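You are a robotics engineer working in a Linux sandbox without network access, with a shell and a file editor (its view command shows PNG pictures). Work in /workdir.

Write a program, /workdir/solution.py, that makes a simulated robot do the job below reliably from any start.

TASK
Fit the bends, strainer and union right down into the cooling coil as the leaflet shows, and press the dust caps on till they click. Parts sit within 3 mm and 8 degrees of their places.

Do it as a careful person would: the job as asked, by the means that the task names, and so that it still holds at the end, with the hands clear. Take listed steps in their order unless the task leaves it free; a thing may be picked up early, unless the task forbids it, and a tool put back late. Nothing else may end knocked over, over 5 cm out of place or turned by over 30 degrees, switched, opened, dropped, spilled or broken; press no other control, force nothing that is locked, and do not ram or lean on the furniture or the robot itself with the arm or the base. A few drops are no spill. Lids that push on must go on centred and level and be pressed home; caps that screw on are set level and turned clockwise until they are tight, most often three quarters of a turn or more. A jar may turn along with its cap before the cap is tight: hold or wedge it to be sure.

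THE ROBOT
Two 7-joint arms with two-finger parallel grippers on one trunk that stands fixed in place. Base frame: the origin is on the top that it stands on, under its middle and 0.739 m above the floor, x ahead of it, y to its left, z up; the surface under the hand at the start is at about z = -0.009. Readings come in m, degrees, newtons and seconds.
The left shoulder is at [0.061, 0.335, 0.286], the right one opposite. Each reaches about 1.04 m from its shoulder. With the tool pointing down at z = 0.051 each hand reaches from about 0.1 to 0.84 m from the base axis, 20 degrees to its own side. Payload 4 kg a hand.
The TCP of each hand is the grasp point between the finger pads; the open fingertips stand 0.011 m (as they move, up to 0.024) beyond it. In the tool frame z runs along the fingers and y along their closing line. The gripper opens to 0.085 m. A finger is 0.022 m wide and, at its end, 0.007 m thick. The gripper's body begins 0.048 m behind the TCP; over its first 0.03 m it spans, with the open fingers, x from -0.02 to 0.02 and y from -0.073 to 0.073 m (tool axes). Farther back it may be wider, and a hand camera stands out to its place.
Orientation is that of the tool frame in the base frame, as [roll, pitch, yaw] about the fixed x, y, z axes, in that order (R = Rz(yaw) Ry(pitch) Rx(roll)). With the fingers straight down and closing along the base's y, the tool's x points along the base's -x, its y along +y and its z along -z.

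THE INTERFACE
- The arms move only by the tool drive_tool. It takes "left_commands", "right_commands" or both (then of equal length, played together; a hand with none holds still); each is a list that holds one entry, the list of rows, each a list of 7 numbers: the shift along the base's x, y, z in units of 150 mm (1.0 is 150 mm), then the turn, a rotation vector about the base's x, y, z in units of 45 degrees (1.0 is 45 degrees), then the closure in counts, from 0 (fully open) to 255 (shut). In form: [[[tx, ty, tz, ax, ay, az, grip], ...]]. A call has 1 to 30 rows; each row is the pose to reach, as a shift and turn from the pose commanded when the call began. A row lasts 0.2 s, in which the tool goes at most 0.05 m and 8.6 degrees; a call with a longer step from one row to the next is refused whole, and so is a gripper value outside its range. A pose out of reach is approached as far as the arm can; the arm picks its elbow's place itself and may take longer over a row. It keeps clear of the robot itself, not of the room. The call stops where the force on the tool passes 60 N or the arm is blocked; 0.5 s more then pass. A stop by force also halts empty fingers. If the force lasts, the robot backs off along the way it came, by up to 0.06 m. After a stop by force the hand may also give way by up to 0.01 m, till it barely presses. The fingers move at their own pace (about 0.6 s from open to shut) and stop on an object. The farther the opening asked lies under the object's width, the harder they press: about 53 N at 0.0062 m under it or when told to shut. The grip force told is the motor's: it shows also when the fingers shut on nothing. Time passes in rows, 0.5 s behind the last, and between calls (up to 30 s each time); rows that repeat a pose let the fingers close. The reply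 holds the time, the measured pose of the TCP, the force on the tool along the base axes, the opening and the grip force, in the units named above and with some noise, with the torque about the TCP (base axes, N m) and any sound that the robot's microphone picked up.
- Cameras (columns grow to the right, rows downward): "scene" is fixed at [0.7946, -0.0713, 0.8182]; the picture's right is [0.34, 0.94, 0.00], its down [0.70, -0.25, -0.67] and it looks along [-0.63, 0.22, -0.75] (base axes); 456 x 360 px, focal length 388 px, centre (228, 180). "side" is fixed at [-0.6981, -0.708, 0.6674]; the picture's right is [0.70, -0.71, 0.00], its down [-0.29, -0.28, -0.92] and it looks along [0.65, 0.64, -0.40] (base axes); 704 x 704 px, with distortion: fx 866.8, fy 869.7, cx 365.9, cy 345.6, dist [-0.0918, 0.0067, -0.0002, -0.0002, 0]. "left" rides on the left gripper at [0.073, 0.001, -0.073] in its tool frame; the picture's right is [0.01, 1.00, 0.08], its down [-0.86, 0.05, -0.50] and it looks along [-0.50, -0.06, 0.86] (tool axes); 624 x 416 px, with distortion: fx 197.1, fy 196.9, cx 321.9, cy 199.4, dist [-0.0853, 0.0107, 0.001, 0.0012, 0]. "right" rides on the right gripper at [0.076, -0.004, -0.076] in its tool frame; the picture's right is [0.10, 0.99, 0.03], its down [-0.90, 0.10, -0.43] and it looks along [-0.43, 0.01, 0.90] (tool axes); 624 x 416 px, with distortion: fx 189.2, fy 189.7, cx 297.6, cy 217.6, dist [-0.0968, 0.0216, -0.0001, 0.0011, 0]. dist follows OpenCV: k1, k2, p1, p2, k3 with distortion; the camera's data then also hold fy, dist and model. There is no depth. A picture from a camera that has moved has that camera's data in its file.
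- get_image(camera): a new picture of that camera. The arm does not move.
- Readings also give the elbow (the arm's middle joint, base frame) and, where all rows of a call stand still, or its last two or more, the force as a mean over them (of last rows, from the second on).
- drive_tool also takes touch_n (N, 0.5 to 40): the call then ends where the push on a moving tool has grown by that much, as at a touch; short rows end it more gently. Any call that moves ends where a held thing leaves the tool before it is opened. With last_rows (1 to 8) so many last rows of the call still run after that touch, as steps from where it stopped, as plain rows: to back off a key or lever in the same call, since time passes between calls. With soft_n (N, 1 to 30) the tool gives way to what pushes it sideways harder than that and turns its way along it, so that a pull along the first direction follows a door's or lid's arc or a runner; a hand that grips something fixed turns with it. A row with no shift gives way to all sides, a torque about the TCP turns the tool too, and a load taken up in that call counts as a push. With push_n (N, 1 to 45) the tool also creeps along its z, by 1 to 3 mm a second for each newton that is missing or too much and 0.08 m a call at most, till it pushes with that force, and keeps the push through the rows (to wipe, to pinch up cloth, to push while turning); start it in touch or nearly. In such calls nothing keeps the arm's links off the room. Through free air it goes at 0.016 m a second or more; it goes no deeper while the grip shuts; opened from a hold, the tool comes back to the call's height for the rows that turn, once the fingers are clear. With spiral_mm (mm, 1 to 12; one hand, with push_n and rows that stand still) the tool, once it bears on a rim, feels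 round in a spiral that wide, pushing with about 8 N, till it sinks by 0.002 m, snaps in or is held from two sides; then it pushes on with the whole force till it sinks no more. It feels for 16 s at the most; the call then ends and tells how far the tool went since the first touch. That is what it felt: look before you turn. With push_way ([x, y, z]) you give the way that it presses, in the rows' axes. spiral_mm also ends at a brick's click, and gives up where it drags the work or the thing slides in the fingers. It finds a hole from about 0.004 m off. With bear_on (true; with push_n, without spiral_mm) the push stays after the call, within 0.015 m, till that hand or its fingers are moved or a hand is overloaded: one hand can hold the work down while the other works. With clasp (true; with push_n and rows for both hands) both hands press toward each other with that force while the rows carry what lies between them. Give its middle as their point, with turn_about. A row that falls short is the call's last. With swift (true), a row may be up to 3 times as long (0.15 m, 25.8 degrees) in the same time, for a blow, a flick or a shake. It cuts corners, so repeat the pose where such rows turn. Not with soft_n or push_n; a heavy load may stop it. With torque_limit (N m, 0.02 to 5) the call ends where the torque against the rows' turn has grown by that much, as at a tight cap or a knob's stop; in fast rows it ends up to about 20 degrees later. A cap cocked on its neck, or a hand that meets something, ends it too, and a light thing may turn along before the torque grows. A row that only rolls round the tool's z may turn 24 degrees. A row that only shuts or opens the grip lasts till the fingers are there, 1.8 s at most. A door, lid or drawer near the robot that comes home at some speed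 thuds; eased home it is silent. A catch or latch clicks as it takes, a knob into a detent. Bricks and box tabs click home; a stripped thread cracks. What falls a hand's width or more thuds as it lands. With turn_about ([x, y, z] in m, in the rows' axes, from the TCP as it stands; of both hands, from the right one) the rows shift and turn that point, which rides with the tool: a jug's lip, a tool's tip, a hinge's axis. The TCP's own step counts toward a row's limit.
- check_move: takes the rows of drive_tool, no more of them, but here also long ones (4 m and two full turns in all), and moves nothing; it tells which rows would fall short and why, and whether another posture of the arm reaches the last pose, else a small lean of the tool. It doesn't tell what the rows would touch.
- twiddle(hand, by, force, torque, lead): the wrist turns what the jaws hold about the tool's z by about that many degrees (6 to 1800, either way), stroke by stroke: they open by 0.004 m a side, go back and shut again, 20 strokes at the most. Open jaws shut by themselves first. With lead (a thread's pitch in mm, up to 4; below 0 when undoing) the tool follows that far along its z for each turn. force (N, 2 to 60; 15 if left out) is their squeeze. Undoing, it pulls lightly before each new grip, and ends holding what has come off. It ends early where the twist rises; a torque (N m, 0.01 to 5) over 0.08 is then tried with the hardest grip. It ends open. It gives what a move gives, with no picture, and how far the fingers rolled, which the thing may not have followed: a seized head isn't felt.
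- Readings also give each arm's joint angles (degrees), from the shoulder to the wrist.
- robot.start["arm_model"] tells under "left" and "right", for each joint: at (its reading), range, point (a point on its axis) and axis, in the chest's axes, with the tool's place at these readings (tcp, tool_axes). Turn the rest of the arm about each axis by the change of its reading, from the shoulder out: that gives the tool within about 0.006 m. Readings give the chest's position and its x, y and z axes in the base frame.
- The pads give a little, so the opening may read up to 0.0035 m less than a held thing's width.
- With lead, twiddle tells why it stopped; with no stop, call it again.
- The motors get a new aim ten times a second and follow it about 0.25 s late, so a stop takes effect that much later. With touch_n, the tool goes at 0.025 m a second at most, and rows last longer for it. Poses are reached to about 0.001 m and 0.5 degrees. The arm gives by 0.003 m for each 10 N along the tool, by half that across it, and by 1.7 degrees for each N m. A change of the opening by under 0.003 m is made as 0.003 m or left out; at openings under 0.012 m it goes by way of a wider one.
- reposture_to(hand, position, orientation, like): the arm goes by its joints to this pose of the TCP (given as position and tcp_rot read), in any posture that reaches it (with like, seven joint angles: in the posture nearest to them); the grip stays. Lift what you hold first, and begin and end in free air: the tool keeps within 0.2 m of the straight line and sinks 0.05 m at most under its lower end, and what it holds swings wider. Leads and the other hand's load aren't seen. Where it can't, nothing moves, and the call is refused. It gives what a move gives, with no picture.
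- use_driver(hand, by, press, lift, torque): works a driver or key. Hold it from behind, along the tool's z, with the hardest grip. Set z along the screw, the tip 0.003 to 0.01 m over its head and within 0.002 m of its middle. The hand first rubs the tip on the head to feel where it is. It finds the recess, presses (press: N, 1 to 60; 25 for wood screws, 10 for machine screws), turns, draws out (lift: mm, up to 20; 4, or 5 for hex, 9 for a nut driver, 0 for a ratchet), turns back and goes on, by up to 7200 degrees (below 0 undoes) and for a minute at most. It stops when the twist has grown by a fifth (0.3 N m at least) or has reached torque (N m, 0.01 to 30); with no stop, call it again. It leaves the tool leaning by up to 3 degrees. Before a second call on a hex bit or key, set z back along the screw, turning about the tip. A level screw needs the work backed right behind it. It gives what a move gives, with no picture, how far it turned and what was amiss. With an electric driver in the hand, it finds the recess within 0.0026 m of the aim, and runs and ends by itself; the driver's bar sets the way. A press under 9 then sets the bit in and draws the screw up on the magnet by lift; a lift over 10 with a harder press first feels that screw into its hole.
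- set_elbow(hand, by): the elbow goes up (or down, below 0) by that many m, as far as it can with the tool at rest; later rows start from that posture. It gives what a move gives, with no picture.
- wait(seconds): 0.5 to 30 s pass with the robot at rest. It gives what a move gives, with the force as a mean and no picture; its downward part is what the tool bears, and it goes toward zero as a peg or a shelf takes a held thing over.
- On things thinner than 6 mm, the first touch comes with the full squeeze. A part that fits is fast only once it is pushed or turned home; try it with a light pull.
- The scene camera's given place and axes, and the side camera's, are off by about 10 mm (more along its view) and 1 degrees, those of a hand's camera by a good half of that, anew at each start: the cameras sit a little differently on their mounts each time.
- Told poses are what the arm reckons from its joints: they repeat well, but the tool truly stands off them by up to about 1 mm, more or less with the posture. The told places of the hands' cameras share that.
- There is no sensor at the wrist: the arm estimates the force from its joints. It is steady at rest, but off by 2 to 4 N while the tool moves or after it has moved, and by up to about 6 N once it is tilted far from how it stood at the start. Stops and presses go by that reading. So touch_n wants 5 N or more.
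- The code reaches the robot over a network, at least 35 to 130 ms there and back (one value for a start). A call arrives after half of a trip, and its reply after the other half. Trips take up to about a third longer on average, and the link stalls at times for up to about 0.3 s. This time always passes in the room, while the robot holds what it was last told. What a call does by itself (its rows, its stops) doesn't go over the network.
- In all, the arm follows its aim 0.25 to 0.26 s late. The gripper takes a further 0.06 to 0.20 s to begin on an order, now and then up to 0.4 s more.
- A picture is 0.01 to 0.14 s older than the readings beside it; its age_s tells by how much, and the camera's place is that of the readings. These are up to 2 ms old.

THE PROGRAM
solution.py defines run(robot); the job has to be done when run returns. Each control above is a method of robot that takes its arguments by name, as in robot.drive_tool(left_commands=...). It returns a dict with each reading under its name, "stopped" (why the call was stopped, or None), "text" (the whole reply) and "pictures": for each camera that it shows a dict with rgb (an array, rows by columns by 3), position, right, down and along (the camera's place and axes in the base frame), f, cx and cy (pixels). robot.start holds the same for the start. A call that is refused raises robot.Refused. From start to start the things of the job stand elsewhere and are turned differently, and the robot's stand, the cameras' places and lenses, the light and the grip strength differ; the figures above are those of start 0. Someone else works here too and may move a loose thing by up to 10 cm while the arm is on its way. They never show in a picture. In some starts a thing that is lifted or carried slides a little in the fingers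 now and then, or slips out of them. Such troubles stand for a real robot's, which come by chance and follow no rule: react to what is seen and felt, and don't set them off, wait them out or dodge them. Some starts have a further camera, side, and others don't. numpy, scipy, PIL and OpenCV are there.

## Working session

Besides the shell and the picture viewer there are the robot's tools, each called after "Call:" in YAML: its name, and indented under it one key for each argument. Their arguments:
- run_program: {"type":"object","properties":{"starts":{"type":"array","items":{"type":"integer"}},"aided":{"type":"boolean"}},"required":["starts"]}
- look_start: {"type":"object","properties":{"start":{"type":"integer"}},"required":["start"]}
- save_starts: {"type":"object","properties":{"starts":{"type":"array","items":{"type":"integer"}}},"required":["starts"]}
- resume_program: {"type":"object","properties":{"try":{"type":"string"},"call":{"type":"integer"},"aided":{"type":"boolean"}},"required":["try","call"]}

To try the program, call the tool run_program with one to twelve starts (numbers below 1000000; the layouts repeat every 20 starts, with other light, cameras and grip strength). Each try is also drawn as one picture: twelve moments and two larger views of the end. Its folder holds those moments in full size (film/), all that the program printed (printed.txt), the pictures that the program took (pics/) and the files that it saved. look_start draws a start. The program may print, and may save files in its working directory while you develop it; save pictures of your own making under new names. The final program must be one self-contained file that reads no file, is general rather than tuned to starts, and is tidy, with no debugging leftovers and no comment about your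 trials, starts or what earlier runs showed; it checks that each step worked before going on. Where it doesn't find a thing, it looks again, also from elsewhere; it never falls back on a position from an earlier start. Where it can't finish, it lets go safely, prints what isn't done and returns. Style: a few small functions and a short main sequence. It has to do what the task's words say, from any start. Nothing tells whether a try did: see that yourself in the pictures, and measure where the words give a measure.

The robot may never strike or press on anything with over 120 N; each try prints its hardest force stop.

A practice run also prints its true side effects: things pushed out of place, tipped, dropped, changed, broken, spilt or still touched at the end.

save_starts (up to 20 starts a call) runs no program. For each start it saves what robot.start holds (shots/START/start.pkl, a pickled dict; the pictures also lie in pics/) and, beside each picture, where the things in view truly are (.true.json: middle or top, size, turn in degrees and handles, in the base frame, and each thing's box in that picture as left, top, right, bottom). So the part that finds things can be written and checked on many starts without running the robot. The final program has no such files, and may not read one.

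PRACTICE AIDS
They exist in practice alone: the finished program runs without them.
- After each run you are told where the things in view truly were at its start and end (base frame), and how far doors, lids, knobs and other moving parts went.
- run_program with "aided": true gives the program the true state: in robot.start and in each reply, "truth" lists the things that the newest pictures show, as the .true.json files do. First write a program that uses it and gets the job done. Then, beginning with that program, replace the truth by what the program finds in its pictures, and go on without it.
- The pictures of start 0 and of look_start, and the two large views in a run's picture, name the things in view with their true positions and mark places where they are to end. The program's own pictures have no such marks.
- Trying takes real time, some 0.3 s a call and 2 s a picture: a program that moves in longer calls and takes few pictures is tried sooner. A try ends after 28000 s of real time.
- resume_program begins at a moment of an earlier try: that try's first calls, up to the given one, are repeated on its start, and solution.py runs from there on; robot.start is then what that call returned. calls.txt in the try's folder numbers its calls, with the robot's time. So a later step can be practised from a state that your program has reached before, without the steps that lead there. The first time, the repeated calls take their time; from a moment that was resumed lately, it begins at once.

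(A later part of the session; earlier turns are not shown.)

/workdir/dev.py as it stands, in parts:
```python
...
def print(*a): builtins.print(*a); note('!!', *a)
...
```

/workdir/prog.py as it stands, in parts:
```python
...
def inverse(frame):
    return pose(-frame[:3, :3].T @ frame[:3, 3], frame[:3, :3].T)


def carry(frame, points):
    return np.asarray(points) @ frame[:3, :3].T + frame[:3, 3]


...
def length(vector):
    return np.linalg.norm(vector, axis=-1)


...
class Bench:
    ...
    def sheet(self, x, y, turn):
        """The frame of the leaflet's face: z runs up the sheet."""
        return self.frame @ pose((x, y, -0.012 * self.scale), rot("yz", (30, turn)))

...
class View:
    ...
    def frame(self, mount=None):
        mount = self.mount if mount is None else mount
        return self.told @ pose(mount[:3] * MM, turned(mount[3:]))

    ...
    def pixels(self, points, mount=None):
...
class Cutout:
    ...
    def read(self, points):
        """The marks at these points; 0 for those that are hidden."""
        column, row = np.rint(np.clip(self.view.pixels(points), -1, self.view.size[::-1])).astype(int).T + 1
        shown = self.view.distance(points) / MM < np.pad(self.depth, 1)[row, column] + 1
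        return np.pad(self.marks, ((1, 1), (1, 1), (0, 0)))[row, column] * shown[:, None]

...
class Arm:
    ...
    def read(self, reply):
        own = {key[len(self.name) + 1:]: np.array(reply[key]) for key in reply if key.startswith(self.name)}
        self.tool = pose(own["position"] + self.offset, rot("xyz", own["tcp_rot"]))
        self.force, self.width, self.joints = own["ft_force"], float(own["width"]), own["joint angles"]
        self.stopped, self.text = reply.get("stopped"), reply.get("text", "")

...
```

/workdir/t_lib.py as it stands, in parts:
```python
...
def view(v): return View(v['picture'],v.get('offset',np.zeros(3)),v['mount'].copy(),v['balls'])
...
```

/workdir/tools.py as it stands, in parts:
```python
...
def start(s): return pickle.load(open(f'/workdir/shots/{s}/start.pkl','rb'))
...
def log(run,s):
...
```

```bash
cd /workdir && cat src/c_vision.py src/c_vision2.py
```

```text
# ---------------------------------------------------------------- pictures

def sample(image, pixels, outside=np.nan):
    return ndimage.map_coordinates(image, [pixels[..., 1], pixels[..., 0]], np.float32, 1, cval=outside)


class View:
    """A picture of a hand's camera. The mount is that camera's true offset (mm and degrees)."""

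    def __init__(self, picture, offset, mount, robot_balls):
        self.picture, self.mount, self.robot_balls = picture, mount, robot_balls
        self.size = picture["rgb"].shape[:2]
        axes = np.column_stack([picture[key] for key in ("right", "down", "along")])
        self.told = pose(picture["position"] + offset, turned(turn_of(axes)))

    @property
    def rgb(self):
        return cv2.GaussianBlur(self.picture["rgb"].astype(np.float32), (0, 0), 0.6)

    def frame(self, mount=None):
        mount = self.mount if mount is None else mount
        return self.told @ pose(mount[:3] * MM, turned(mount[3:]))

    def distance(self, points):
        return length(points - self.frame()[:3, 3])

    def lens(self):
        p = self.picture
        return np.array([[p["f"], 0, p["cx"] - 0.5], [0, p.get("fy", p["f"]), p["cy"] - 0.5],
                         [0, 0, 1]]), np.array(p.get("dist", [0] * 5), float)

    def pixels(self, points, mount=None):
        matrix, (k1, k2, p1, p2, k3) = self.lens()
        local = carry(inverse(self.frame(mount)), points)
        x, y = (local[..., k] / np.maximum(local[..., 2], MM) for k in (0, 1))
        r = np.minimum(x * x + y * y, 6)
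        gain = 1 + r * (k1 + r * (k2 + r * k3))
        bent = np.stack([x * gain + 2 * p1 * x * y + p2 * (r + 2 * x * x),
                         y * gain + 2 * p2 * x * y + p1 * (r + 2 * y * y)], -1)
        return bent * matrix.diagonal()[:2] + matrix[:2, 2]

    def pixel_size(self, point):
        local = carry(inverse(self.frame()), point)
        return np.sqrt(abs(local[2]) ** 3 / length(local)) / self.picture["f"]

    def shows(self, point):
        pixel, local = self.pixels(point), carry(inverse(self.frame()), point)
        return (length(local) < SIGHT and angle(local, Z) < 55
                and (0 < pixel).all() and (pixel < self.size[::-1]).all())

    def behind(self, points, balls):
        """Which of these points the balls hide."""
        eye = self.frame()[:3, 3]
        centres = balls[:, :3] - eye
        grazing = np.sqrt(np.maximum(length(centres) ** 2 - (balls[:, 3] + 1.5 * MM) ** 2, 0))
        return (unit(points - eye) @ centres.T > grazing).any(-1)

    def cast(self, points, blocks):
        """How far off the block is that is seen toward each point, and which one it is."""
        eye, hits = self.frame()[:3, 3], []
        rays = unit(points - eye).astype(np.float32)
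        for _, frame, corners in blocks:
            ways = np.moveaxis(rays @ frame[:3, :3].astype(np.float32), -1, 0) + 1e-9
            walls = (corners - carry(inverse(frame), eye)).T.tolist()
            crossings = np.array([(low / way, high / way) for (low, high), way in zip(walls, ways)])
            enter, leave = crossings.min(1).max(0), crossings.max(1).min(0)
            hits.append(np.where((0 < enter) & (enter < leave), enter, np.inf))
        return np.min(hits, 0), np.argmin(hits, 0)

    def sight_points(self):
        """For each pixel a point on its ray."""
        pixels = grid(*(np.arange(n, dtype=float) for n in self.size))[..., ::-1]
        flat = cv2.undistortPointsIter(pixels.reshape(-1, 1, 2), *self.lens(), None, None,
                                       (cv2.TERM_CRITERIA_COUNT, 15, 0)).reshape(pixels.shape)
        return carry(self.frame(), np.dstack([flat, np.ones(flat.shape[:2])]))


# ---------------------------------------------------------------- finding the coil

def spot_coil(view):
    """A first estimate of the bench, from the pattern of the coil's sixteen sockets."""
    cell = 2 * MM
    plane = grid(np.arange(0.08, 0.52, cell), np.arange(-0.4, 0.44, cell), [RIM])[:, :, 0]
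    image = np.log(sample(view.rgb[..., 2], view.pixels(plane), 128) + 20)
    image -= cv2.GaussianBlur(image, (0, 0), 6)
    window = grid(np.arange(-40, 41), np.arange(-72, 73)) * cell
    best, bench = 0.45, None
    for turn, scale in product(range(-20, 21, 2), np.arange(0.84, 1.15, 0.02)):
        pattern = cKDTree((SOCKETS * scale @ rot("z", turn).T)[:, :2])
        gap = pattern.query(window, distance_upper_bound=0.016)[0]
        template = ((gap < 0.016) - 3.2 * (gap < 0.009)).astype(np.float32)
        _, score, _, (j, i) = cv2.minMaxLoc(cv2.matchTemplate(image, template, cv2.TM_CCOEFF_NORMED))
        if score > best:
            best = score
            bench = Bench(pose(plane[i + 40, j + 72] - Z * RIM * scale, rot("z", turn)), scale)
    return bench


def socket_outline(view, bench, socket):
    """Points round an empty socket as the view should show it: in space, as pixels, normals."""
    skin = bench.point(socket + lathed((0, 16), (-11, 13)).reshape(-1, 3))
    pixels = view.pixels(skin)
    hull = cv2.convexHull(pixels.astype(np.float32), returnPoints=False)[:, 0]
    ring = pixels[hull]
    along = unit(np.roll(ring, -1, 0) - ring) + unit(ring - np.roll(ring, 1, 0))
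    return skin[hull], ring, unit(along[:, ::-1] * (1, -1))


def edge_shift(image, ring, normals, shift):
    """The shift that lays an outline on the edge of a dark thing; nan where there is none."""
    for reach in (4, 2):
        steps = np.arange(-reach, reach + 0.1, 0.25)
        inner, outer = (sample(image, (ring + shift)[:, None] + normals[:, None] * (steps + s)[:, None])
                        for s in (-0.75, 0.75))
        rise = np.nan_to_num(outer - inner)
        offsets, clear = steps[rise.argmax(1)], rise.max(1) > 0.12
        if clear.mean() < 0.7 or np.isnan(outer).any():
            return np.full(2, np.nan)
        terms, weights = np.c_[normals, np.ones(len(ring))], clear * 1.0
        for _ in range(4):
            fit = np.linalg.lstsq(terms * weights[:, None], offsets * weights, rcond=None)[0]
            weights = clear / np.hypot(1, (terms @ fit - offsets) / 0.4)
        shift = shift + fit[:2]
    return shift


def find_sockets(view, bench, search, covers):
    """The pixels of the empty sockets' mouths; nan for those that are covered or not seen."""
    image = np.log(view.rgb[..., 2] + 60)
    outlines = {k: socket_outline(view, bench, socket) for k, socket in enumerate(SOCKETS)}
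    outlines = {k: outline for k, (skin, *outline) in outlines.items()
                if view.behind(skin, np.vstack([view.robot_balls, *covers])).mean() < 0.15}
    found = np.full((len(SOCKETS), 2), np.nan)
    if outlines:
        ring, normals = (np.vstack(column)[::3] for column in zip(*outlines.values()))
        shifts = grid(*[np.arange(-search, search + 1, 2.0)] * 2).reshape(-1, 1, 2)
        rise = sample(image, ring + shifts + 2.5 * normals) - sample(image, ring + shifts - 2.5 * normals)
        shift = shifts[np.nansum(np.clip(rise, -0.5, 0.5), 1).argmax(), 0]
        for k, outline in outlines.items():
            found[k] = view.pixels(bench.point(SOCKETS[k])) + edge_shift(image, *outline, shift)
    return found


def fit_coil(views, bench, slack, searches, covers=()):
    """Fit the coil's place and the camera's mount to the sockets seen; tells whether they agree.

    The slack is how far each may be off: the rims' x, y, z (mm), turn, scale (%) and the mount.
    """
    mount, slack = views[0].mount, np.array(slack, float)
    start = np.r_[bench.point(Z * RIM) / MM, turn_of(bench.frame)[2], bench.scale * 100, mount]

    def adopt(change):
        values = start + change * slack
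        bench.scale, mount[:] = values[4] / 100, values[5:]
        bench.frame = pose(values[:3] * MM - Z * RIM * bench.scale, rot("z", values[3]))

    def errors(change):
        adopt(change)
        misses = np.array([view.pixels(bench.point(SOCKETS)) for view in views]) - found
        return np.r_[change / 2, misses[~np.isnan(misses)]]

    change = np.zeros(len(slack))
    for search in searches:
        found = np.array([find_sockets(view, bench, search, covers) for view in views])
        change = least_squares(errors, change, loss="soft_l1", f_scale=0.5).x
        misses = errors(change)[len(slack):]
    agreed = len(misses) >= 2 * len(views) and np.median(abs(misses)) < 1
    adopt(change * agreed)
    return agreed



# ---------------------------------------------------------------- finding what stands around

def brightest_edge(views, inner, outer):
    """Of several outlines, the one whose inner points outshine its outer ones most."""
    total = 0
    for view in views:
        image = np.log(view.rgb.mean(-1) + 8)
        rise = sample(image, view.pixels(inner)) - sample(image, view.pixels(outer))
        total += np.nansum(np.clip(rise, -0.3, 0.3), -1)
    return np.argmax(total)


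def find_neighbours(views, bench):
    """Measure the basket's near rim and the leaflet's side edges."""
    rims = grid(np.arange(0.33, 0.41, 1.5 * MM), np.arange(0.07, 0.09, 2 * MM), np.linspace(-0.06, 0.14, 15))
    rims = rims.reshape(-1, 15, 3)[..., [2, 0, 1]]
    best = brightest_edge(views, carry(bench.frame, rims + Y * MM), carry(bench.frame, rims - Y * 3 * MM))
    bench.basket = tuple(rims[best, 0, 1:])
    places = list(product(np.arange(0.16, 0.23, 3 * MM), np.arange(-0.13, 0.13, 3 * MM), range(-6, 7)))
    sheets = [bench.sheet(*place) for place in places]
    sides = (grid([0], (-y, y), np.linspace(0.02, 0.16, 6)).reshape(-1, 3) for y in (0.207, 0.213))
    bench.leaflet = places[brightest_edge(views, *([carry(sheet, side) for sheet in sheets] for side in sides))]

# ---------------------------------------------------------------- finding the parts

VOXEL, SIGHT, FAINT = 3.5 * MM, 0.5, 0.15
FREE, FLAT = (10, 10, 10, 20, 20, 20), (10, 10, 0, 0, 0, 20)    # slack of a fit, mm and degrees


def draw(image, rings):
    for pair in zip(rings, rings[1:]):
        cv2.fillConvexPoly(image, cv2.convexHull(np.vstack(pair)), 1)


class Cutout:
    """A view with a mark for each pixel and tint: from 100 (a part) to -100 (the bench); 0 if covered."""

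    def __init__(self, view, bench):
        self.view, self.blocks = view, bench.blocks()
        points = view.sight_points()
        depth, hit = view.cast(points, self.blocks)
        covers = np.vstack([view.robot_balls, bench.cups()])
        self.surfaces = np.array([surface for surface, _, _ in self.blocks])
        shown = (depth < SIGHT + 0.1) & (self.surfaces != "other")[hit]
        shown &= ~np.array([view.behind(row, covers) for row in points])
        tints = np.log(view.rgb + 8) @ TINTS.T
        usual = self.usual(tints[shown], hit[shown])
        self.table, excess = usual[0], tints - cv2.dilate(usual[hit], np.ones((3, 3)))
        excess[..., METAL] = length(excess[..., [METAL, YELLOW]].clip(0))
        marks = np.clip(1.5 * (excess / np.maximum(0.35 * cv2.dilate(excess, np.ones((5, 5))), 0.2) - 1), -1, 1)
        marks, glints = marks[..., [METAL, RED, BLUE]].copy(), marks[..., [GLINT]]
        glints = np.minimum(glints, cv2.dilate(marks, np.ones((9, 9))))
        marks = cv2.morphologyEx(np.maximum(marks, glints), cv2.MORPH_CLOSE, np.ones((3, 3)))
        self.marks = (100 * marks).astype(np.int8) * shown[..., None]
        self.depth = (np.minimum(depth, SIGHT) / MM + 0.5).astype(np.int16) * shown

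    def usual(self, tints, hit):
        """The tints that each block has in this view."""
        surfaces = self.surfaces
        usual = np.tile(np.median(tints, 0), (len(surfaces), 1))
        for surface in ("table", "board", "wood", "steel"):
            own = (surfaces == surface)[hit]
            if own.sum() > 300:
                usual[(surfaces == surface) | (surface == "table")] = np.percentile(tints[own], 70, 0)
        usual[:, METAL] = np.maximum(usual[:, METAL], usual[surfaces == "board", METAL])
        usual[:, RED:GLINT] = np.maximum(usual[:, RED:GLINT], usual[surfaces == "table", RED:GLINT])
        return usual

    def without(self, parts):
        """The same with these parts covered."""
        covered, other = np.zeros(self.depth.shape, np.uint8), copy(self)
        for part in parts:
            if angle(carry(inverse(self.view.frame()), part.middle()), Z) < 70:
                draw(covered, np.rint(self.view.pixels(part.skin())).astype(np.int32))
        shown = cv2.dilate(covered, np.ones((5, 5))) == 0
        other.marks, other.depth = self.marks * shown[..., None], self.depth * shown
        return other

    def read(self, points):
        """The marks at these points; 0 for those that are hidden."""
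        column, row = np.rint(np.clip(self.view.pixels(points), -1, self.view.size[::-1])).astype(int).T + 1
        shown = self.view.distance(points) / MM < np.pad(self.depth, 1)[row, column] + 1
        return np.pad(self.marks, ((1, 1), (1, 1), (0, 0)))[row, column] * shown[:, None]

    def shape(self, part):
        """A part's visible skin, drawn large: the drawing, the skin, its cells, a cell's pixel."""
        skin, sunk = part.skin(), part.sunk(self.blocks)
        skin = skin if sunk.mean() > 0.6 else skin[~sunk]
        pixels = self.view.pixels(skin)
        cell = np.ptp(pixels, axis=(0, 1)).max() / 150
        origin = pixels.min((0, 1)) - 8 * cell
        cells = np.rint((pixels - origin) / cell).astype(np.int32)
        drawing = np.zeros((167, 167), np.float32)
        draw(drawing, cells)
        return drawing, skin.reshape(-1, 3), cells.reshape(-1, 2), (origin, cell)

    def support(self, part):
        """Sums over a part's visible area (mm2): of its marks, of 1, and of two tints."""
        drawing, _, _, (origin, cell) = self.shape(part)
        pixels = origin + np.argwhere(drawing[::4, ::4])[:, ::-1] * 4 * cell
        pixels = pixels[sample(self.depth, pixels, 0) > self.view.distance(part.middle()) / MM - 20]
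        marks = sample(self.marks[..., part.kind.tint], pixels, 0) / 100
        column, row = np.rint(pixels[marks > 0.9]).astype(int).T
        tints = (np.log(self.view.picture["rgb"][row, column] + 8.0) @ TINTS.T - self.table).sum(0)
        cell_area = (4 * cell * self.view.pixel_size(part.middle()) / MM) ** 2
        return np.r_[marks.sum(), len(marks), tints[[YELLOW, METAL]]] * cell_area

    def edges(self, part, reach):
        """For each point on a part's outline: the edge's offset (pixels), its clearness, and how
        the outline moves as the part shifts (per mm) and turns (per degree)."""
        drawing, skin, cells, _ = self.shape(part)
        column, row = cells.T
        rim = np.flatnonzero(cv2.erode(drawing, np.ones((3, 3)))[row, column] == 0)
        rim = rim[np.unique(cells[rim] // 6, axis=0, return_index=True)[1]]
        slope = np.dstack(np.gradient(cv2.GaussianBlur(drawing, (0, 0), 2.5))[::-1])
        points, normals = skin[rim], -unit(slope[row[rim], column[rim]])
        pixels, steps = self.view.pixels(points), np.arange(-reach - 1.5, reach + 1.6, 0.25)
        across = pixels[:, None] + normals[:, None] * steps[:, None]
        sums = np.cumsum(sample(self.marks[..., part.kind.tint], across, 0), 1)
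        fall = (2 * sums[:, 6:-6] - sums[:, :-12] - sums[:, 12:]) / 1200
        best = (fall * (1 - 0.3 * (steps[6:-6] / reach) ** 2)).argmax(1)
        shown = sample(self.depth, across, 0).min(1) > self.view.distance(points) / MM - 15
        shift = ((self.view.pixels(points[:, None] + np.eye(3) * MM) - pixels[:, None]) * normals[:, None]).sum(-1)
        turn = np.radians(np.cross(points - part.middle(), shift)) / MM
        return np.c_[steps[6:-6][best] + 0.125, np.clip(2.5 * fall.max(1) - 0.4, 0, 1), shift, turn][shown]


def coloured(cutouts, points):
    """The points that have a part's colour in nearly all views that show them."""
    votes = np.zeros((len(points), 2), np.int8)
    for cutout in cutouts:
        marks = cutout.read(points).max(1)
        votes += np.c_[marks > 0, marks < -50]
        likely = votes[:, 1] < 2 + votes[:, 0] // 4
        points, votes = points[likely], votes[likely]
    return points[votes[:, 0] >= 3 + 3 * votes[:, 1]]


def coloured_space(cutouts, bench):
    """The coloured points over the bench and on the coil."""
    layers = []
    for height in np.arange(-0.009, 0.135, VOXEL):
        x, y = (86, 149) if height < 0.07 else (17, 48)
        layer = grid(np.arange(-x, x) * VOXEL, np.arange(-y, y) * VOXEL, [height])
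        layers.append(coloured(cutouts, carry(bench.frame, layer.reshape(-1, 3))))
    points = np.vstack(layers)
    for surface, frame, corners in bench.blocks():
        points = points[box_gap(frame, corners, points) > (4 * MM if surface == "other" else MM)]
    return points


def clumps(points):
    pairs = cKDTree(points).sparse_distance_matrix(cKDTree(points), 1.5 * VOXEL)
    labels = connected_components(pairs)[1]
    return [points[labels == k] for k, size in enumerate(np.bincount(labels)) if 20 < size < 2500]


def all_edges(cutouts, part, reach):
    return np.vstack([np.zeros((0, 8)), *(cutout.edges(part, reach) for cutout in cutouts)])


def fit_part(cutouts, part, slack, reaches=(5, 3, 2, 2)):
    """Move a part within the slack onto its edges."""
    slack = np.r_[slack, 0.3]
    for reach in reaches:
        rows = all_edges(cutouts, part, reach)
        offsets, weights = rows[:, 0], rows[:, 1]
        terms = np.c_[rows[:, 2:], np.ones(len(rows))] * slack
        for _ in range(5):
            change = np.linalg.solve(terms.T * weights @ terms + 3 * np.eye(7), terms.T * weights @ offsets)
            weights = rows[:, 1] / (1 + ((terms @ change - offsets) * 3 / reach) ** 2)
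        change *= slack
        part = part.moved(change[:3] * MM, turned(change[3:6]))
    return part


def support(cutouts, part):
    """How well the views bear a part out: as an area (mm2) and as a share of its own, up to 1."""
    marked, area, *tints = np.sum([np.full(4, 1e-6), *(cutout.support(part) for cutout in cutouts)], 0)
    marked *= np.exp(-(wrap(np.degrees(np.arctan2(*tints)) - part.kind.hue) / 50) ** 2)
    marked *= np.mean(np.r_[0, all_edges(cutouts, part, 1.5)[:, 1]])
    return marked / max(len(cutouts), 1), marked / (area + 1)


def showing(cutouts, point):
    """The nearest of the views that show a point."""
    near = [cutout for cutout in cutouts if cutout.view.shows(point)]
    return sorted(near, key=lambda cutout: cutout.view.distance(point))[:9]


def absent(cutouts, part, others):
    """Whether the views show mostly bench where a part should be."""
    sums = [cutout.without(others).support(part) for cutout in showing(cutouts, part.middle())]
    marked, area, *_ = np.sum([np.zeros(4), *sums], 0)
    note('absent?', part.kind.name, round(marked / (area + 1), 2), round(area)) #DBG
    return area > 50 and marked < -0.1 * area


def levelled(part):
    """The part turned the least way so that it stands or lies flat."""
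    axes = part.frame[:3, :3]
    flat = axes[:, 0] if part.kind is BEND else unit(np.cross(axes[:, 2], np.cross(Z, axes[:, 2])))
    up = max((axes[:, 2], -axes[:, 2], flat, -flat), key=lambda axis: axis[2])
    return part.moved(0, turned(unit(np.cross(up, Z)) * angle(up, Z)))


def grounded(part, bench):
    """The part set down on what is under it; an upright one may stand in a rack's holes."""
    skin = carry(inverse(bench.frame), part.skin()) / bench.scale / MM
    spots, drops = skin.mean(1)[:, :2], []
    for margin, holes in product((-3, 3), {False, angle(part.frame[:3, 2], Z) < 35}):
        tops = [np.where((abs(spots - np.add(low, high)[:2] / 2) < np.subtract(high, low)[:2] / 2 + margin).all(1),
                         high[2], -99) for surface, low, high in BLOCKS if not (holes and surface == "wood")]
        drops.append((np.max(tops, 0) - skin[..., 2].min(1)).max())
    return part.moved(Z * min(drops, key=lambda drop: abs(drop + 2)) * MM * bench.scale)


def locate(cutouts, bench, guess):
    """Fit a part to the views, flat unless they clearly show it aslant."""
    free = fit_part(cutouts, guess, FREE)
    level = fit_part(cutouts, levelled(free), (10, 10, 10, 0, 0, 20), (3,))
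    fits = [fit_part(cutouts, grounded(part, bench), FLAT, (3, 2)) for part in (level, free)]
    fits += [free] * int(free.middle()[2] > bench.point(Z * RIM)[2])
    for part, trust in zip(fits, (1, 0.88, 0.88)):
        part.area, part.share = trust * np.array(support(cutouts, part))
    return max(fits, key=lambda part: part.area)


def groove_lead(view, cap):
    """How much clearer a lying cap's groove is near its supposed top than near its mouth."""
    rings = carry(cap.frame, (cap.kind.rings[0] + grid([0], [0], np.arange(2, 14.1, 0.5) * MM).reshape(-1, 1, 3))
                  * cap.scale)
    outward = unit(rings[0] - rings[0].mean(0))
    facing = np.argsort(outward @ (view.frame()[:3, 3] - cap.middle()))[-6:]
    shades = np.log(sample(view.rgb.mean(-1), view.pixels(rings[:, facing]), 0) + 8).mean(1)
    dips = (shades[:-6] + shades[6:]) / 2 - shades[3:-3]
    return dips[-6:].max() - dips[:6].max()


def top_unevenness(cutouts, cap):
    disc = np.multiply.outer((0.15, 0.4, 0.65), cap.kind.rings[0]).reshape(-1, 3)
    top = carry(cap.frame, (disc + Z * cap.kind.height) * cap.scale)
    return np.median([np.log(sample(cutout.view.rgb.mean(-1), cutout.view.pixels(top), 0) + 8).std()
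                      for cutout in cutouts if cutout.read(top).any(1).mean() > 0.95] or [0])


def locate_cap(cutouts, bench, cap):
    """A cap's outline hardly tells how it lies; its even top and the groove under it do."""
    fits = [locate(cutouts, bench, cap.moved(0, rot("yz", attitude) @ cap.frame[:3, :3].T))
            for attitude in ((0, 0), (90, 0), (90, 45), (90, 90), (90, 135))]
    note('top', round(top_unevenness(cutouts, fits[0]), 3), [(round(angle(p.frame[:3, 2], Z)), round(p.area), round(float(sum(groove_lead(cutout.view, p) for cutout in cutouts)), 2)) for p in fits]) #DBG
    if fits[0].frame[2, 2] > 0.7 and top_unevenness(cutouts, fits[0]) < 0.06:
        return fits[0]
    best = max(fits, key=lambda fit: fit.area * (1.08 if abs(fit.frame[2, 2]) > 0.7 else 1))
    upward, lead = best.frame[2, 2], sum(groove_lead(cutout.view, best) for cutout in cutouts)
    if upward > 0.7 or upward > -0.7 and lead < 0:
        best.frame = best.moved(0, turned(180 * best.frame[:3, 0])).frame
    return best


def outside(points, balls):
    return (cdist(points, balls[:, :3]) - balls[:, 3]).min(1)


def attitudes(kind, scale, clump):
    """A few poses in which a part of this kind would fill a clump of points."""
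    clump, options = clump[::len(clump) // 120 + 1], []
    for turn, tilt, spin in product(range(0, 360, 30), (0, 30, 60, 90, 120), range(0, kind.symmetry, 30)):
        part = Part(kind, pose(axes=rot("ZYZ", (turn, tilt, spin))), scale)
        balls = part.balls()
        shift = clump.mean(0) - np.average(balls[:, :3], 0, balls[:, 3] ** 2)
        for _ in range(3):
            gaps = cdist(clump - shift, balls[:, :3]) - balls[:, 3]
            shift += 2 * np.mean(unit(clump - shift - balls[gaps.argmin(1), :3]) * gaps.min(1).clip(0)[:, None], 0)
        misfit = gaps.min(1).clip(0).mean() + 0.2 * (gaps.min(0) + balls[:, 3]).mean()
        options.append((misfit - 0.5 * MM * (tilt == 0), part.moved(shift)))
    chosen = []
    for _, part in sorted(options, key=lambda option: option[0]):
        if len(chosen) < 3 and all(angle(part.frame[:3, 2], other.frame[:3, 2]) > 50 for other in chosen):
            chosen.append(part)
    return chosen


def best_set(options, points, wanted):
    """The wanted parts that together explain most without sharing any point."""
    rows = np.vstack([np.transpose([outside(points, part.balls()) < -MM for part in options]),
                      [[(part.kind is kind) / wanted.count(kind) for part in options] for kind in wanted]])
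    chosen = milp([-part.area for part in options], integrality=1, bounds=(0, 1),
                  constraints=(np.unique(rows, axis=0), 0, 1.01)).x
    return [part for part, taken in zip(options, chosen) if taken > 0.5]


def find_parts(cutouts, bench):
    """The loose parts that these views show."""
    cutouts = [cutout.without(bench.fitted()) for cutout in cutouts]
    wanted = bench.wanted()
    points = rest = coloured_space(cutouts, bench)
    options, found = [], []
    for _ in range(3):
        for clump, kind in product(clumps(rest), dict.fromkeys(wanted)):
            near = showing(cutouts, clump.mean(0))
            if len(near) > 2 and np.mean([cutout.read(clump)[:, kind.tint] > 0 for cutout in near]) > 0.1:
                options += [locate(near, bench, guess) for guess in attitudes(kind, bench.scale, clump)]
        global OPTIONS; OPTIONS = options #DBG
        options = [part for part in options if part.share > FAINT]
        before, found = found, best_set(options, points, wanted) if options else []
        if len(found) in (len(wanted), len(before)):
            break
        rest = points[outside(points, np.vstack([part.balls() for part in found])) > 1.5 * VOXEL]
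    for part in found: part.rivals = sorted([(round(float(p.area / part.area), 2), p.kind.name) for p in options if length(p.middle() - part.middle()) < .02 and (p.kind is not part.kind or angle(p.frame[:3,2], part.frame[:3,2]) > 30)])[::-1][:2] #DBG
    return found
```

```bash
cd /workdir && cat s.sh tools.py t_lib.py t_why.py; ls runs | tail -12; ls runs/019_start22
```

```text
#!/bin/bash
r=$(printf %03d $1); shift
for d in $(if [ $# = 0 ]; then ls -d runs/${r}_*; else for s in "$@"; do ls -d runs/${r}_*t$s; done; fi); do echo "== $d $(grep ^END $d/out.txt)"
grep -E '^(PLAN|DROP|SETBACK|press|slide|fitting|Trace|[A-Za-z]*Error)' $d/out.txt | sed -E 's/np.float64//g; s/ pipe_up.*//; s/ +/ /g; s/^(fitting \[[^]]*\]).*/\1/; s/slide \[ ?0. 0. ([^]]*)\]/slide \1/; s/ [0-9.]+s$//; s/(\.[0-9]{3})[0-9]/\1/g' | grep -vE 'final cost [0-9]\.[0-9] lean (0|15) (0|15)|^press 0.0 0.0 False -?[01]\.' | uniq | tr '\n' ';' | sed 's/PLAN /\n  /g'; echo; done
import json, glob, pickle, numpy as np, cv2
def truth(s):
    out={}
    for f in sorted(glob.glob(f'/workdir/shots/{s}/pics/*.true.json')):
        for t in json.load(open(f))['things']:
            out[(t['name'],tuple(t['centre']))]=t
    return list(out.values())
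def start(s): return pickle.load(open(f'/workdir/shots/{s}/start.pkl','rb'))
def sheet(ims, cols, name):
    h=max(i.shape[0] for i in ims); w=max(i.shape[1] for i in ims)
    rows=(len(ims)+cols-1)//cols
    S=np.zeros((rows*h,cols*w,3),np.uint8)
    for k,i in enumerate(ims):
        if i.ndim==2: i=np.dstack([i]*3)
        S[k//cols*h:k//cols*h+i.shape[0],k%cols*w:k%cols*w+i.shape[1]]=i
    cv2.imwrite(name,S[...,::-1])
def project(p,P):
    P=np.asarray(P,float); d=P-np.asarray(p['position'])
    z=d@np.asarray(p['along']); x=d@np.asarray(p['right'])/z; y=d@np.asarray(p['down'])/z
    if 'dist' in p:
        k1,k2,p1,p2,k3=p['dist']; r=x*x+y*y; g=1+r*(k1+r*(k2+r*k3))
        x,y=x*g+2*p1*x*y+p2*(r+2*x*x), y*g+p1*(r+2*y*y)+2*p2*x*y
    return np.stack([p['cx']+p['f']*x,p['cy']+p.get('fy',p['f'])*y],-1)
SETS=[1001,0,3,6,10,5016,12,15]
def data(s): return pickle.load(open(glob.glob(f'/workdir/runs/00[56]_start{s}/log.pkl')[0],'rb'))
def crop(p,P,k=3,n=300,im=None):
    u=project(p,P); return cv2.warpAffine(p['rgb'] if im is None else im,np.array([[-k,0,n/2+k*u[0]],[0,-k,n/2+k*u[1]]]),(n,n),flags=cv2.INTER_CUBIC)
np.set_printoptions(precision=4,suppress=True,linewidth=200)
def log(run,s):
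    f=open(glob.glob(f'/workdir/runs/{run:03d}_*t{s}/log.pkl')[0],'rb'); D=pickle.load(f)
    if 'views' in D: return D
    V=[]
    while 1:
        try: V.append(pickle.load(f))
        except Exception: break
    last={v['hand']:v for v in V}
    for v in V: v['mount']=last[v['hand']]['mount']; v['offset']=last[v['hand']]['offset']
    return dict(views=V,truth=D['start'])
from tools import *
import tools,prog,time,sys,warnings; warnings.simplefilter("ignore")
from prog import *
KIND={'bend':BEND,'strainer':STRAINER,'union':UNION,'red dust':RED_CAP,'blue dust':BLUE_CAP}
BYNAME={s.kind.name:s.kind for s in STEPS}
def view(v): return View(v['picture'],v.get('offset',np.zeros(3)),v['mount'].copy(),v['balls'])
def bench_of(v,T=None):
    b=v['bench']; B=Bench(b['frame'].copy(),b['scale'],b['basket'],b['leaflet'],[Part(BYNAME[n],f,b['scale']) for n,f in b['loose']],[STEPS[i] for i in b['done']])
    if T:
        g=lambda n:[t for t in T if n in t['name']][0]
        t=g('basket'); l=carry(inverse(B.frame),t['centre']); B.basket=(l[1]-t['size'][1]/2,t['foot_top_z'][1]-B.frame[2,3])
        t=g('leaflet'); l=carry(inverse(B.frame),t['centre']); a=t['yaw']+90-turn_of(B.frame)[2]; l-=rot('z',a)@X*.0965; B.leaflet=(l[0],l[1],a)
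    return B
def report(P,T,verbose=False):
    T=[(k,t) for n,k in KIND.items() for t in T if n in t['name']]; E=[]
    for k,t in T:
        q=min([p for p in P if p.kind is k],key=lambda p:length(p.middle()-t['centre']),default=None)
        if q is None or length(q.middle()-t['centre'])>.02: print('   MISSING',k.name,t['centre'],t['tilt'],[(p.kind.name,((p.middle()-t['centre'])/MM).round(),round(angle(p.frame[:3,2],Z)),'%.2f'%p.share,[(float(a),b) for a,b in p.rivals]) for p in P if length(p.middle()-t['centre'])<.03]); continue
        e=(q.middle()-t['centre'])/MM; tilt=angle(q.frame[:3,2],Z)
        dy=wrap(2*(np.degrees(np.arctan2(q.frame[1,1],q.frame[0,1]))-t['yaw']))/2 if k is BEND else 0
        sc=q.share; riv=getattr(q,'rivals',[])
        E.append([*e,dy,sc])
        if verbose or length(e)>2.5 or abs(dy)>4 or (abs(t['tilt']-tilt)>4 and 'cap' not in k.name) or sc<.35 or (riv and riv[0][0]>.85 and ('cap' not in k.name or riv[0][1]!=k.name)):
            print('  ',k.name,e.round(1),'yaw %.0f tilt %.0f/%d'%(dy,tilt,t['tilt']),'%.2f'%sc,[(float(a),b) for a,b in riv])
    for p in P:
        if min(length(p.middle()-t['centre']) for k,t in T if k is p.kind)>.02: print('   FALSE',p.kind.name,p.middle().round(3),round(angle(p.frame[:3,2],Z)),'%.2f'%p.share,round(p.area),[(float(a),b) for a,b in p.rivals])
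    E=np.array(E); print('   n',len(P),'mean',E.mean(0).round(2),'sd',E.std(0).round(2),flush=True)
from t_plan import *
for s,k,xy,tilt,turn in ((3,9,(.149,-.292),180,0),(14,9,(.043,.251),180,0),(0,8,(-.078,-.062),90,95),(10,9,(-.002,-.174),90,5),(0,9,(.06,-.041),180,0)):
    arms,b=world(s); b.placed=STEPS[:k]; step=STEPS[k]
    b.loose=[p for p in b.loose if p.kind is not BEND and p.kind is not step.kind and p.kind in b.wanted()]
    p=grounded(Part(step.kind,pose(b.point([*xy,0.15]),b.frame[:3,:3]@rot('yz',(tilt,turn))),b.scale),b); b.loose.append(p)
    print(s,step.name,tilt,round(b.scale,3)); why(arms,b,p); print('  goals',len(spare_poses(arms,b,p,(90,-90))))
D=log(18,26); v=D['views'][-1]; arms,_=world(6); b=bench_of(v); b.home=b.placed[:]
p=[p for p in b.loose if p.kind is BEND][0]; why(arms,b,p); print(do(arms,b,b.to_do()[0]))
018_start29
018_start30
018_start32
018_start34
019_start22
019_start25
019_start28
019_start31
019_start33
019_start35
019_start38
019_start47
calls.txt
film
film.png
log.pkl
out.txt
pics
printed.txt
solution.py
```

```bash
cd /workdir && ./s.sh 19 25 31 38 | cut -c1-420
```

```text
== runs/019_start25 END real 2700 s, cpu 333 s, 256 MB
press 0.0 0.0 False 2.1;press top False -1.2;DROP bend [ 28. 158. 196.];SETBACK the part slipped out of the fingers;
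  front bend 3 right staging cost 13.4 lean 0 0 [0.393 0.163 0.010] tilt 90 w 0.042 c 9.0 0;
  front bend 3 right final cost 25.5 lean 45 45 [ 0.408 -0.248 0.010] tilt 90 w 0.042 c 9.0 0;
  front bend 3 right final cost 25.2 lean 45 45 [ 0.407 -0.248 0.010] tilt 90 w 0.042 c 9.0 0;press 0.0 0.0 False 4.3;press top False -0.7;SETBACK the part slipped out of the fingers;fitting [-0.9 -0.2 0. ];SETBACK the fingers missed the red cap;SETBACK no red cap can be gripped;
  red cap left final cost 18.2 lean 15 15 [ 0.265 -0.139 0.011] tilt 0 w 0.015 c 9.0 0;fitting [ 0.1 -0.2 0. ];
  red cap left final cost 12.4 lean 15 15 [ 0.265 -0.14 0.011] tilt 0 w 0.015 c 2.0 0;DROP red cap [ 6. 19. 202.];SETBACK the part slipped out of the fingers;SETBACK no red cap can be gripped;
== runs/019_start31 END real 2889 s, cpu 374 s, 255 MB
DROP bend [ 22. -40. 193.];SETBACK the part slipped out of the fingers;
  front bend 2 right final cost 13.2 lean 15 15 [0.282 0.272 0.031 ] tilt 0 w 0.043 c 9.0 0;press 0.0 0.0 False 6.7;press 1.7 0.0 False 7.6;press -1.7 0.0 False 3.9;SETBACK the bend did not stay in its place;
  front bend 2 right final cost 14.6 lean 18 15 [ 0.294 -0.053 0.128] tilt 33 w 0.043 c 9.0 0;
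  front bend 2 right final cost 15.6 lean 20 15 [ 0.291 -0.053 0.124] tilt 34 w 0.043 c 9.0 0;SETBACK the part slipped out of the fingers;
  front bend 3 right staging cost 20.6 lean 1 20 [ 0.476 -0.070 0.012] tilt 91 w 0.012 c 9.0 0;
  front bend 3 right staging cost 21.4 lean 1 20 [ 0.476 -0.070 0.012 ] tilt 90 w 0.012 c 9.0 0;
  front bend 3 right staging cost 21.3 lean 45 45 [ 0.374 -0.475 0.005] tilt 90 w 0.043 c 9.0 0;
  front bend 3 right staging cost 21.3 lean 45 45 [ 0.376 -0.476 0.005] tilt 90 w 0.043 c 9.0 0;DROP strainer [-14. 117. 213.];SETBACK the part slipped out of the fingers;fitting [-0.2 0.3 0. ];DROP red cap [ 1. 91. 190.];SETBACK the part slipped out of the fingers;SETBACK no red cap can be gripped;
== runs/019_start38 END real 2463 s, cpu 332 s, 254 MB
DROP bend [ 13. 53. 166.];SETBACK the part slipped out of the fingers;
  back bend 1 right final cost 0.2 lean 2 0 [0.320 0.038 0.115] tilt 2 w 0.012 c 0.0 0;
  back bend 1 right final cost 0.3 lean 4 0 [0.319 0.038 0.114 ] tilt 4 w 0.012 c 0.0 0;DROP union [ 71. -70. 205.];SETBACK the part slipped out of the fingers;fitting [-0.9 -0. 0. ];DROP red cap [-12. 81. 220.];SETBACK the part slipped out of the fingers;
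  red cap left staging cost 27.2 lean 45 45 [0.074 0.013 0.004] tilt 180 w 0.015 c 8.0 0;
  red cap left staging cost 27.7 lean 45 45 [0.073 0.012 0.004] tilt 180 w 0.015 c 8.0 0;SETBACK no free way for the left arm;SETBACK no red cap can be gripped;
```

```bash
cd /workdir && cat > t_coil.py <<'EOF'
from t_lib import *
ims=[]
for s,name in ((22,'red dust'),(25,'red dust'),(28,'red dust'),(31,'red dust'),(35,'blue dust'),(33,'bend')):
    D=log(19,s); V=[v for v in D['views'] if 'examine' in v['who']][-16:]
    T=[t for v in D['views'][-40:] for t in (v['truth'] or []) if name in t['name'] and t['centre'][2]>0.08 and (name!='bend' or t['tilt']>20)][-1]
    print(s,T['centre'],T['tilt'])
    V=[v for v in D['views'][-120:] if 'examine' in v['who'] or 'check_coil' in v['who']]
    V=sorted(V,key=lambda v:length(view(v).frame()[:3,3]-T['centre']))
    U=[]
    for v in V:
        if all(length(view(v).frame()[:3,3]-view(u).frame()[:3,3])>0.05 for u in U): U.append(v)
    for v in U[:4]:
        w=view(v); u=w.pixels(np.array(T['centre'])); k=3.2; n=256
        ims.append(cv2.warpAffine(v['picture']['rgb'],np.array([[k,0,n/2-k*u[0]],[0,k,n/2-k*u[1]]]),(n,n),flags=cv2.INTER_CUBIC))
sheet(ims,4,'v/coiltop.png')
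EOF
python3 t_coil.py
```

```text
22 [0.255, 0.051, 0.095] 132
25 [0.294, 0.033, 0.096] 0
28 [0.27, -0.01, 0.096] 54
31 [0.31, 0.023, 0.11] 140
35 [0.291, -0.042, 0.106] 38
33 [0.315, -0.052, 0.096] 91
```

View /workdir/v/coiltop.png

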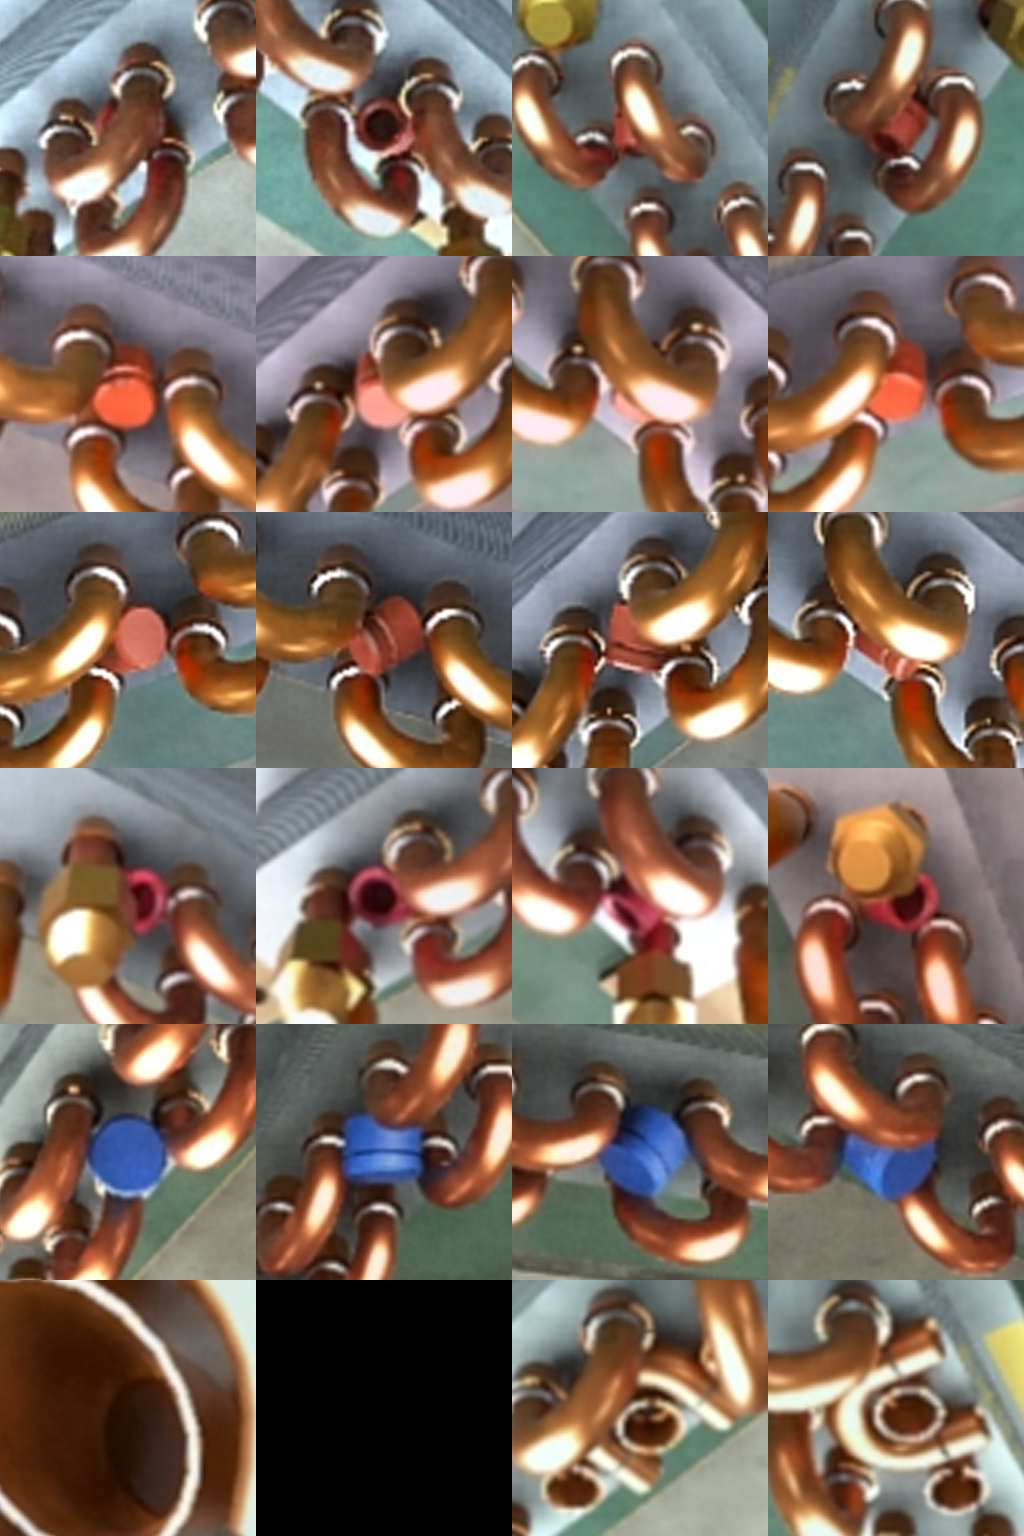

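```bash
cd /workdir && cat > t_slips.py <<'EOF'
import re,glob,numpy as np
from tools import *
import prog
from prog import *
for f in sorted(glob.glob('runs/0*/out.txt')):
    L=open(f).read().split('\n'); run=int(f[5:8])
    if run<9: continue
    idx=[i for i,l in enumerate(L) if l.startswith('SETBACK the part slipped') and not any(x.startswith('DROP') for x in L[i-5:i])]
    if not idx: continue
    s=int(re.search(r'start(\d+)',f)[1]); D=log(run,s); B=[v['bench'] for v in D['views'] if v['bench']][-1]['frame']
    P=lambda l:(carry(inverse(B),np.array(re.search(r'\[([^]]*)\] f',l)[1].split(),float)/1000)*1000).round()
    for i in idx:
        plan=[l for l in L[:i] if l.startswith('PLAN')][-1]; pk=[l for l in L[:i] if 'pick.set_fingers' in l][-1]
        nxt=[l for l in L[i:] if l.startswith('PLAN')][:1]
        print(run,s,' '.join(plan.split()[1:4]),'from',P(pk),'at',P(L[i-1]),L[i-1].split()[3].split('bring.')[-1], 'dt',round(float(L[i-1].split()[1])-float(pk.split()[1]),1))
EOF
python3 t_slips.py; grep -n -E "^(SETBACK|FOUND|examine|top|PLAN)" runs/019_start25/out.txt | sed -n '22,60p' | cut -c1-230
```

```text
369:PLAN front bend 3 right staging cost 13.4 lean 0 0 [0.3935 0.1637 0.0103] tilt 90 w 0.042 c 9.0 0 2.8s
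384:PLAN front bend 3 right final cost 25.5 lean 45 45 [ 0.4081 -0.2481  0.0103] tilt 90 w 0.042 c 9.0 0 0.4s
402:examine bend 4 [-0.2 -0.1  0. ] 90 0.64
403:PLAN front bend 3 right final cost 25.2 lean 45 45 [ 0.4079 -0.2482  0.0103] tilt 90 w 0.042 c 9.0 0 0.5s
444:PLAN union right final cost 1.1 lean 0 0 [ 0.3753 -0.3343  0.017 ] tilt 0 w 0.0194 c 0.0 0 1.2s
470:PLAN strainer right final cost 1.4 lean 0 0 [ 0.369  -0.1686  0.0326] tilt 0 w 0.018 c 0.0 0 1.4s
480:SETBACK the part slipped out of the fingers pipe_up.bring.insert.move.drive
530:FOUND 3 of 3 in 18 red cap [ 199 -210   12] t0 0.68; blue cap [ 265 -299   12] t0 0.85; strainer [ 372 -127   33] t0 0.64
538:top 0.027 [(0, 197, 0.13), (90, 183, -0.02), (90, 176, -0.02), (90, 176, 0.01), (90, 183, 0.01)]
539:examine red cap 3 [ 0.2 -0.3  0. ] 0 0.71
552:top 0.014 [(0, 342, 0.17), (90, 278, -0.01), (90, 261, 0.01), (90, 273, -0.01), (90, 266, -0.01)]
553:examine blue cap 4 [0.4 0.2 0. ] 0 0.74
554:PLAN strainer right final cost 1.5 lean 0 0 [ 0.3716 -0.1269  0.0326] tilt 0 w 0.018 c 0.0 0 1.2s
580:PLAN red cap left final cost 5.4 lean 0 0 [ 0.1995 -0.2101  0.0118] tilt 0 w 0.0154 c 0.0 0 2.1s
603:top 0.013 [(0, 146, 0.09), (90, 139, -0.01), (90, 140, 0.01), (90, 139, 0.01), (90, 136, 0.01)]
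604:examine red cap 3 [ 1.2 -0.3 -0. ] 0 0.54
605:PLAN red cap left final cost 4.7 lean 0 0 [ 0.2007 -0.2105  0.0118] tilt 0 w 0.0154 c 0.0 0 1.7s
614:SETBACK the fingers missed the red cap pipe_up.bring.pick
668:FOUND 2 of 2 in 18 blue cap [ 266 -299   12] t0 0.84; red cap [ 265 -141   12] t0 0.69
683:top 0.064 [(0, 141, 0.11), (90, 116, -0.02), (90, 126, -0.05), (90, 142, -0.15), (90, 142, -0.15)]
684:examine red cap 4 [-0.   1.7 -0. ] 180 0.7
697:top 0.012 [(0, 344, 0.12), (90, 277, -0.01), (90, 262, 0.01), (90, 262, -0.01), (90, 275, -0.01)]
698:examine blue cap 4 [-0.5  0.4  0. ] 0 0.74
699:SETBACK no red cap can be gripped pipe_up.bring.plan_step.plan_step
747:FOUND 2 of 2 in 18 blue cap [ 265 -299   12] t0 0.85; red cap [ 265 -141   12] t180 0.74
762:top 0.064 [(0, 143, 0.08), (90, 123, -0.05), (90, 120, -0.02), (90, 140, -0.14), (90, 140, -0.14)]
763:examine red cap 4 [0.6 1.2 0. ] 180 0.71
776:top 0.011 [(0, 342, 0.18), (90, 281, -0.02), (90, 256, 0.05), (90, 266, -0.01), (90, 283, -0.01)]
777:examine blue cap 4 [0.6 0.1 0. ] 0 0.74
778:SETBACK no red cap can be gripped pipe_up.bring.plan_step.plan_step
826:FOUND 2 of 2 in 18 blue cap [ 265 -299   12] t0 0.84; red cap [ 264 -141   12] t0 0.72
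841:top 0.056 [(0, 147, 0.05), (90, 126, -0.06), (90, 131, -0.0), (90, 144, -0.14), (90, 143, -0.14)]
842:examine red cap 4 [ 0.7  1.1 -0. ] 0 0.73
855:top 0.011 [(0, 346, 0.16), (90, 264, -0.01), (90, 251, 0.01), (90, 255, 0.01), (90, 263, 0.04)]
856:examine blue cap 4 [0.6 0.1 0. ] 0 0.75
857:PLAN red cap left final cost 18.2 lean 15 15 [ 0.2652 -0.1396  0.0118] tilt 0 w 0.0154 c 9.0 0 4.1s
882:top 0.039 [(0, 139, 0.27), (90, 120, -0.04), (90, 118, 0.05), (90, 127, -0.03), (90, 119, 0.0)]
883:examine red cap 4 [ 0.2 -0.4  0. ] 0 0.7
884:PLAN red cap left final cost 12.4 lean 15 15 [ 0.2653 -0.14    0.0118] tilt 0 w 0.0154 c 2.0 0 3.2sTraceback (most recent call last):
  File "/workdir/t_slips.py", line 10, in <module>
    s=int(re.search(r'start(\d+)',f)[1]); D=log(run,s); B=[v['bench'] for v in D['views'] if v['bench']][-1]['frame']
                                            ~~~^^^^^^^
  File "/workdir/tools.py", line 30, in log
    f=open(glob.glob(f'/workdir/runs/{run:03d}_*t{s}/log.pkl')[0],'rb'); D=pickle.load(f)
           ~~~~~~~~~~~~~~~~~~~~~~~~~~~~~~~~~~~~~~~~~~~~~~~~~~~^^^
IndexError: list index out of range
```

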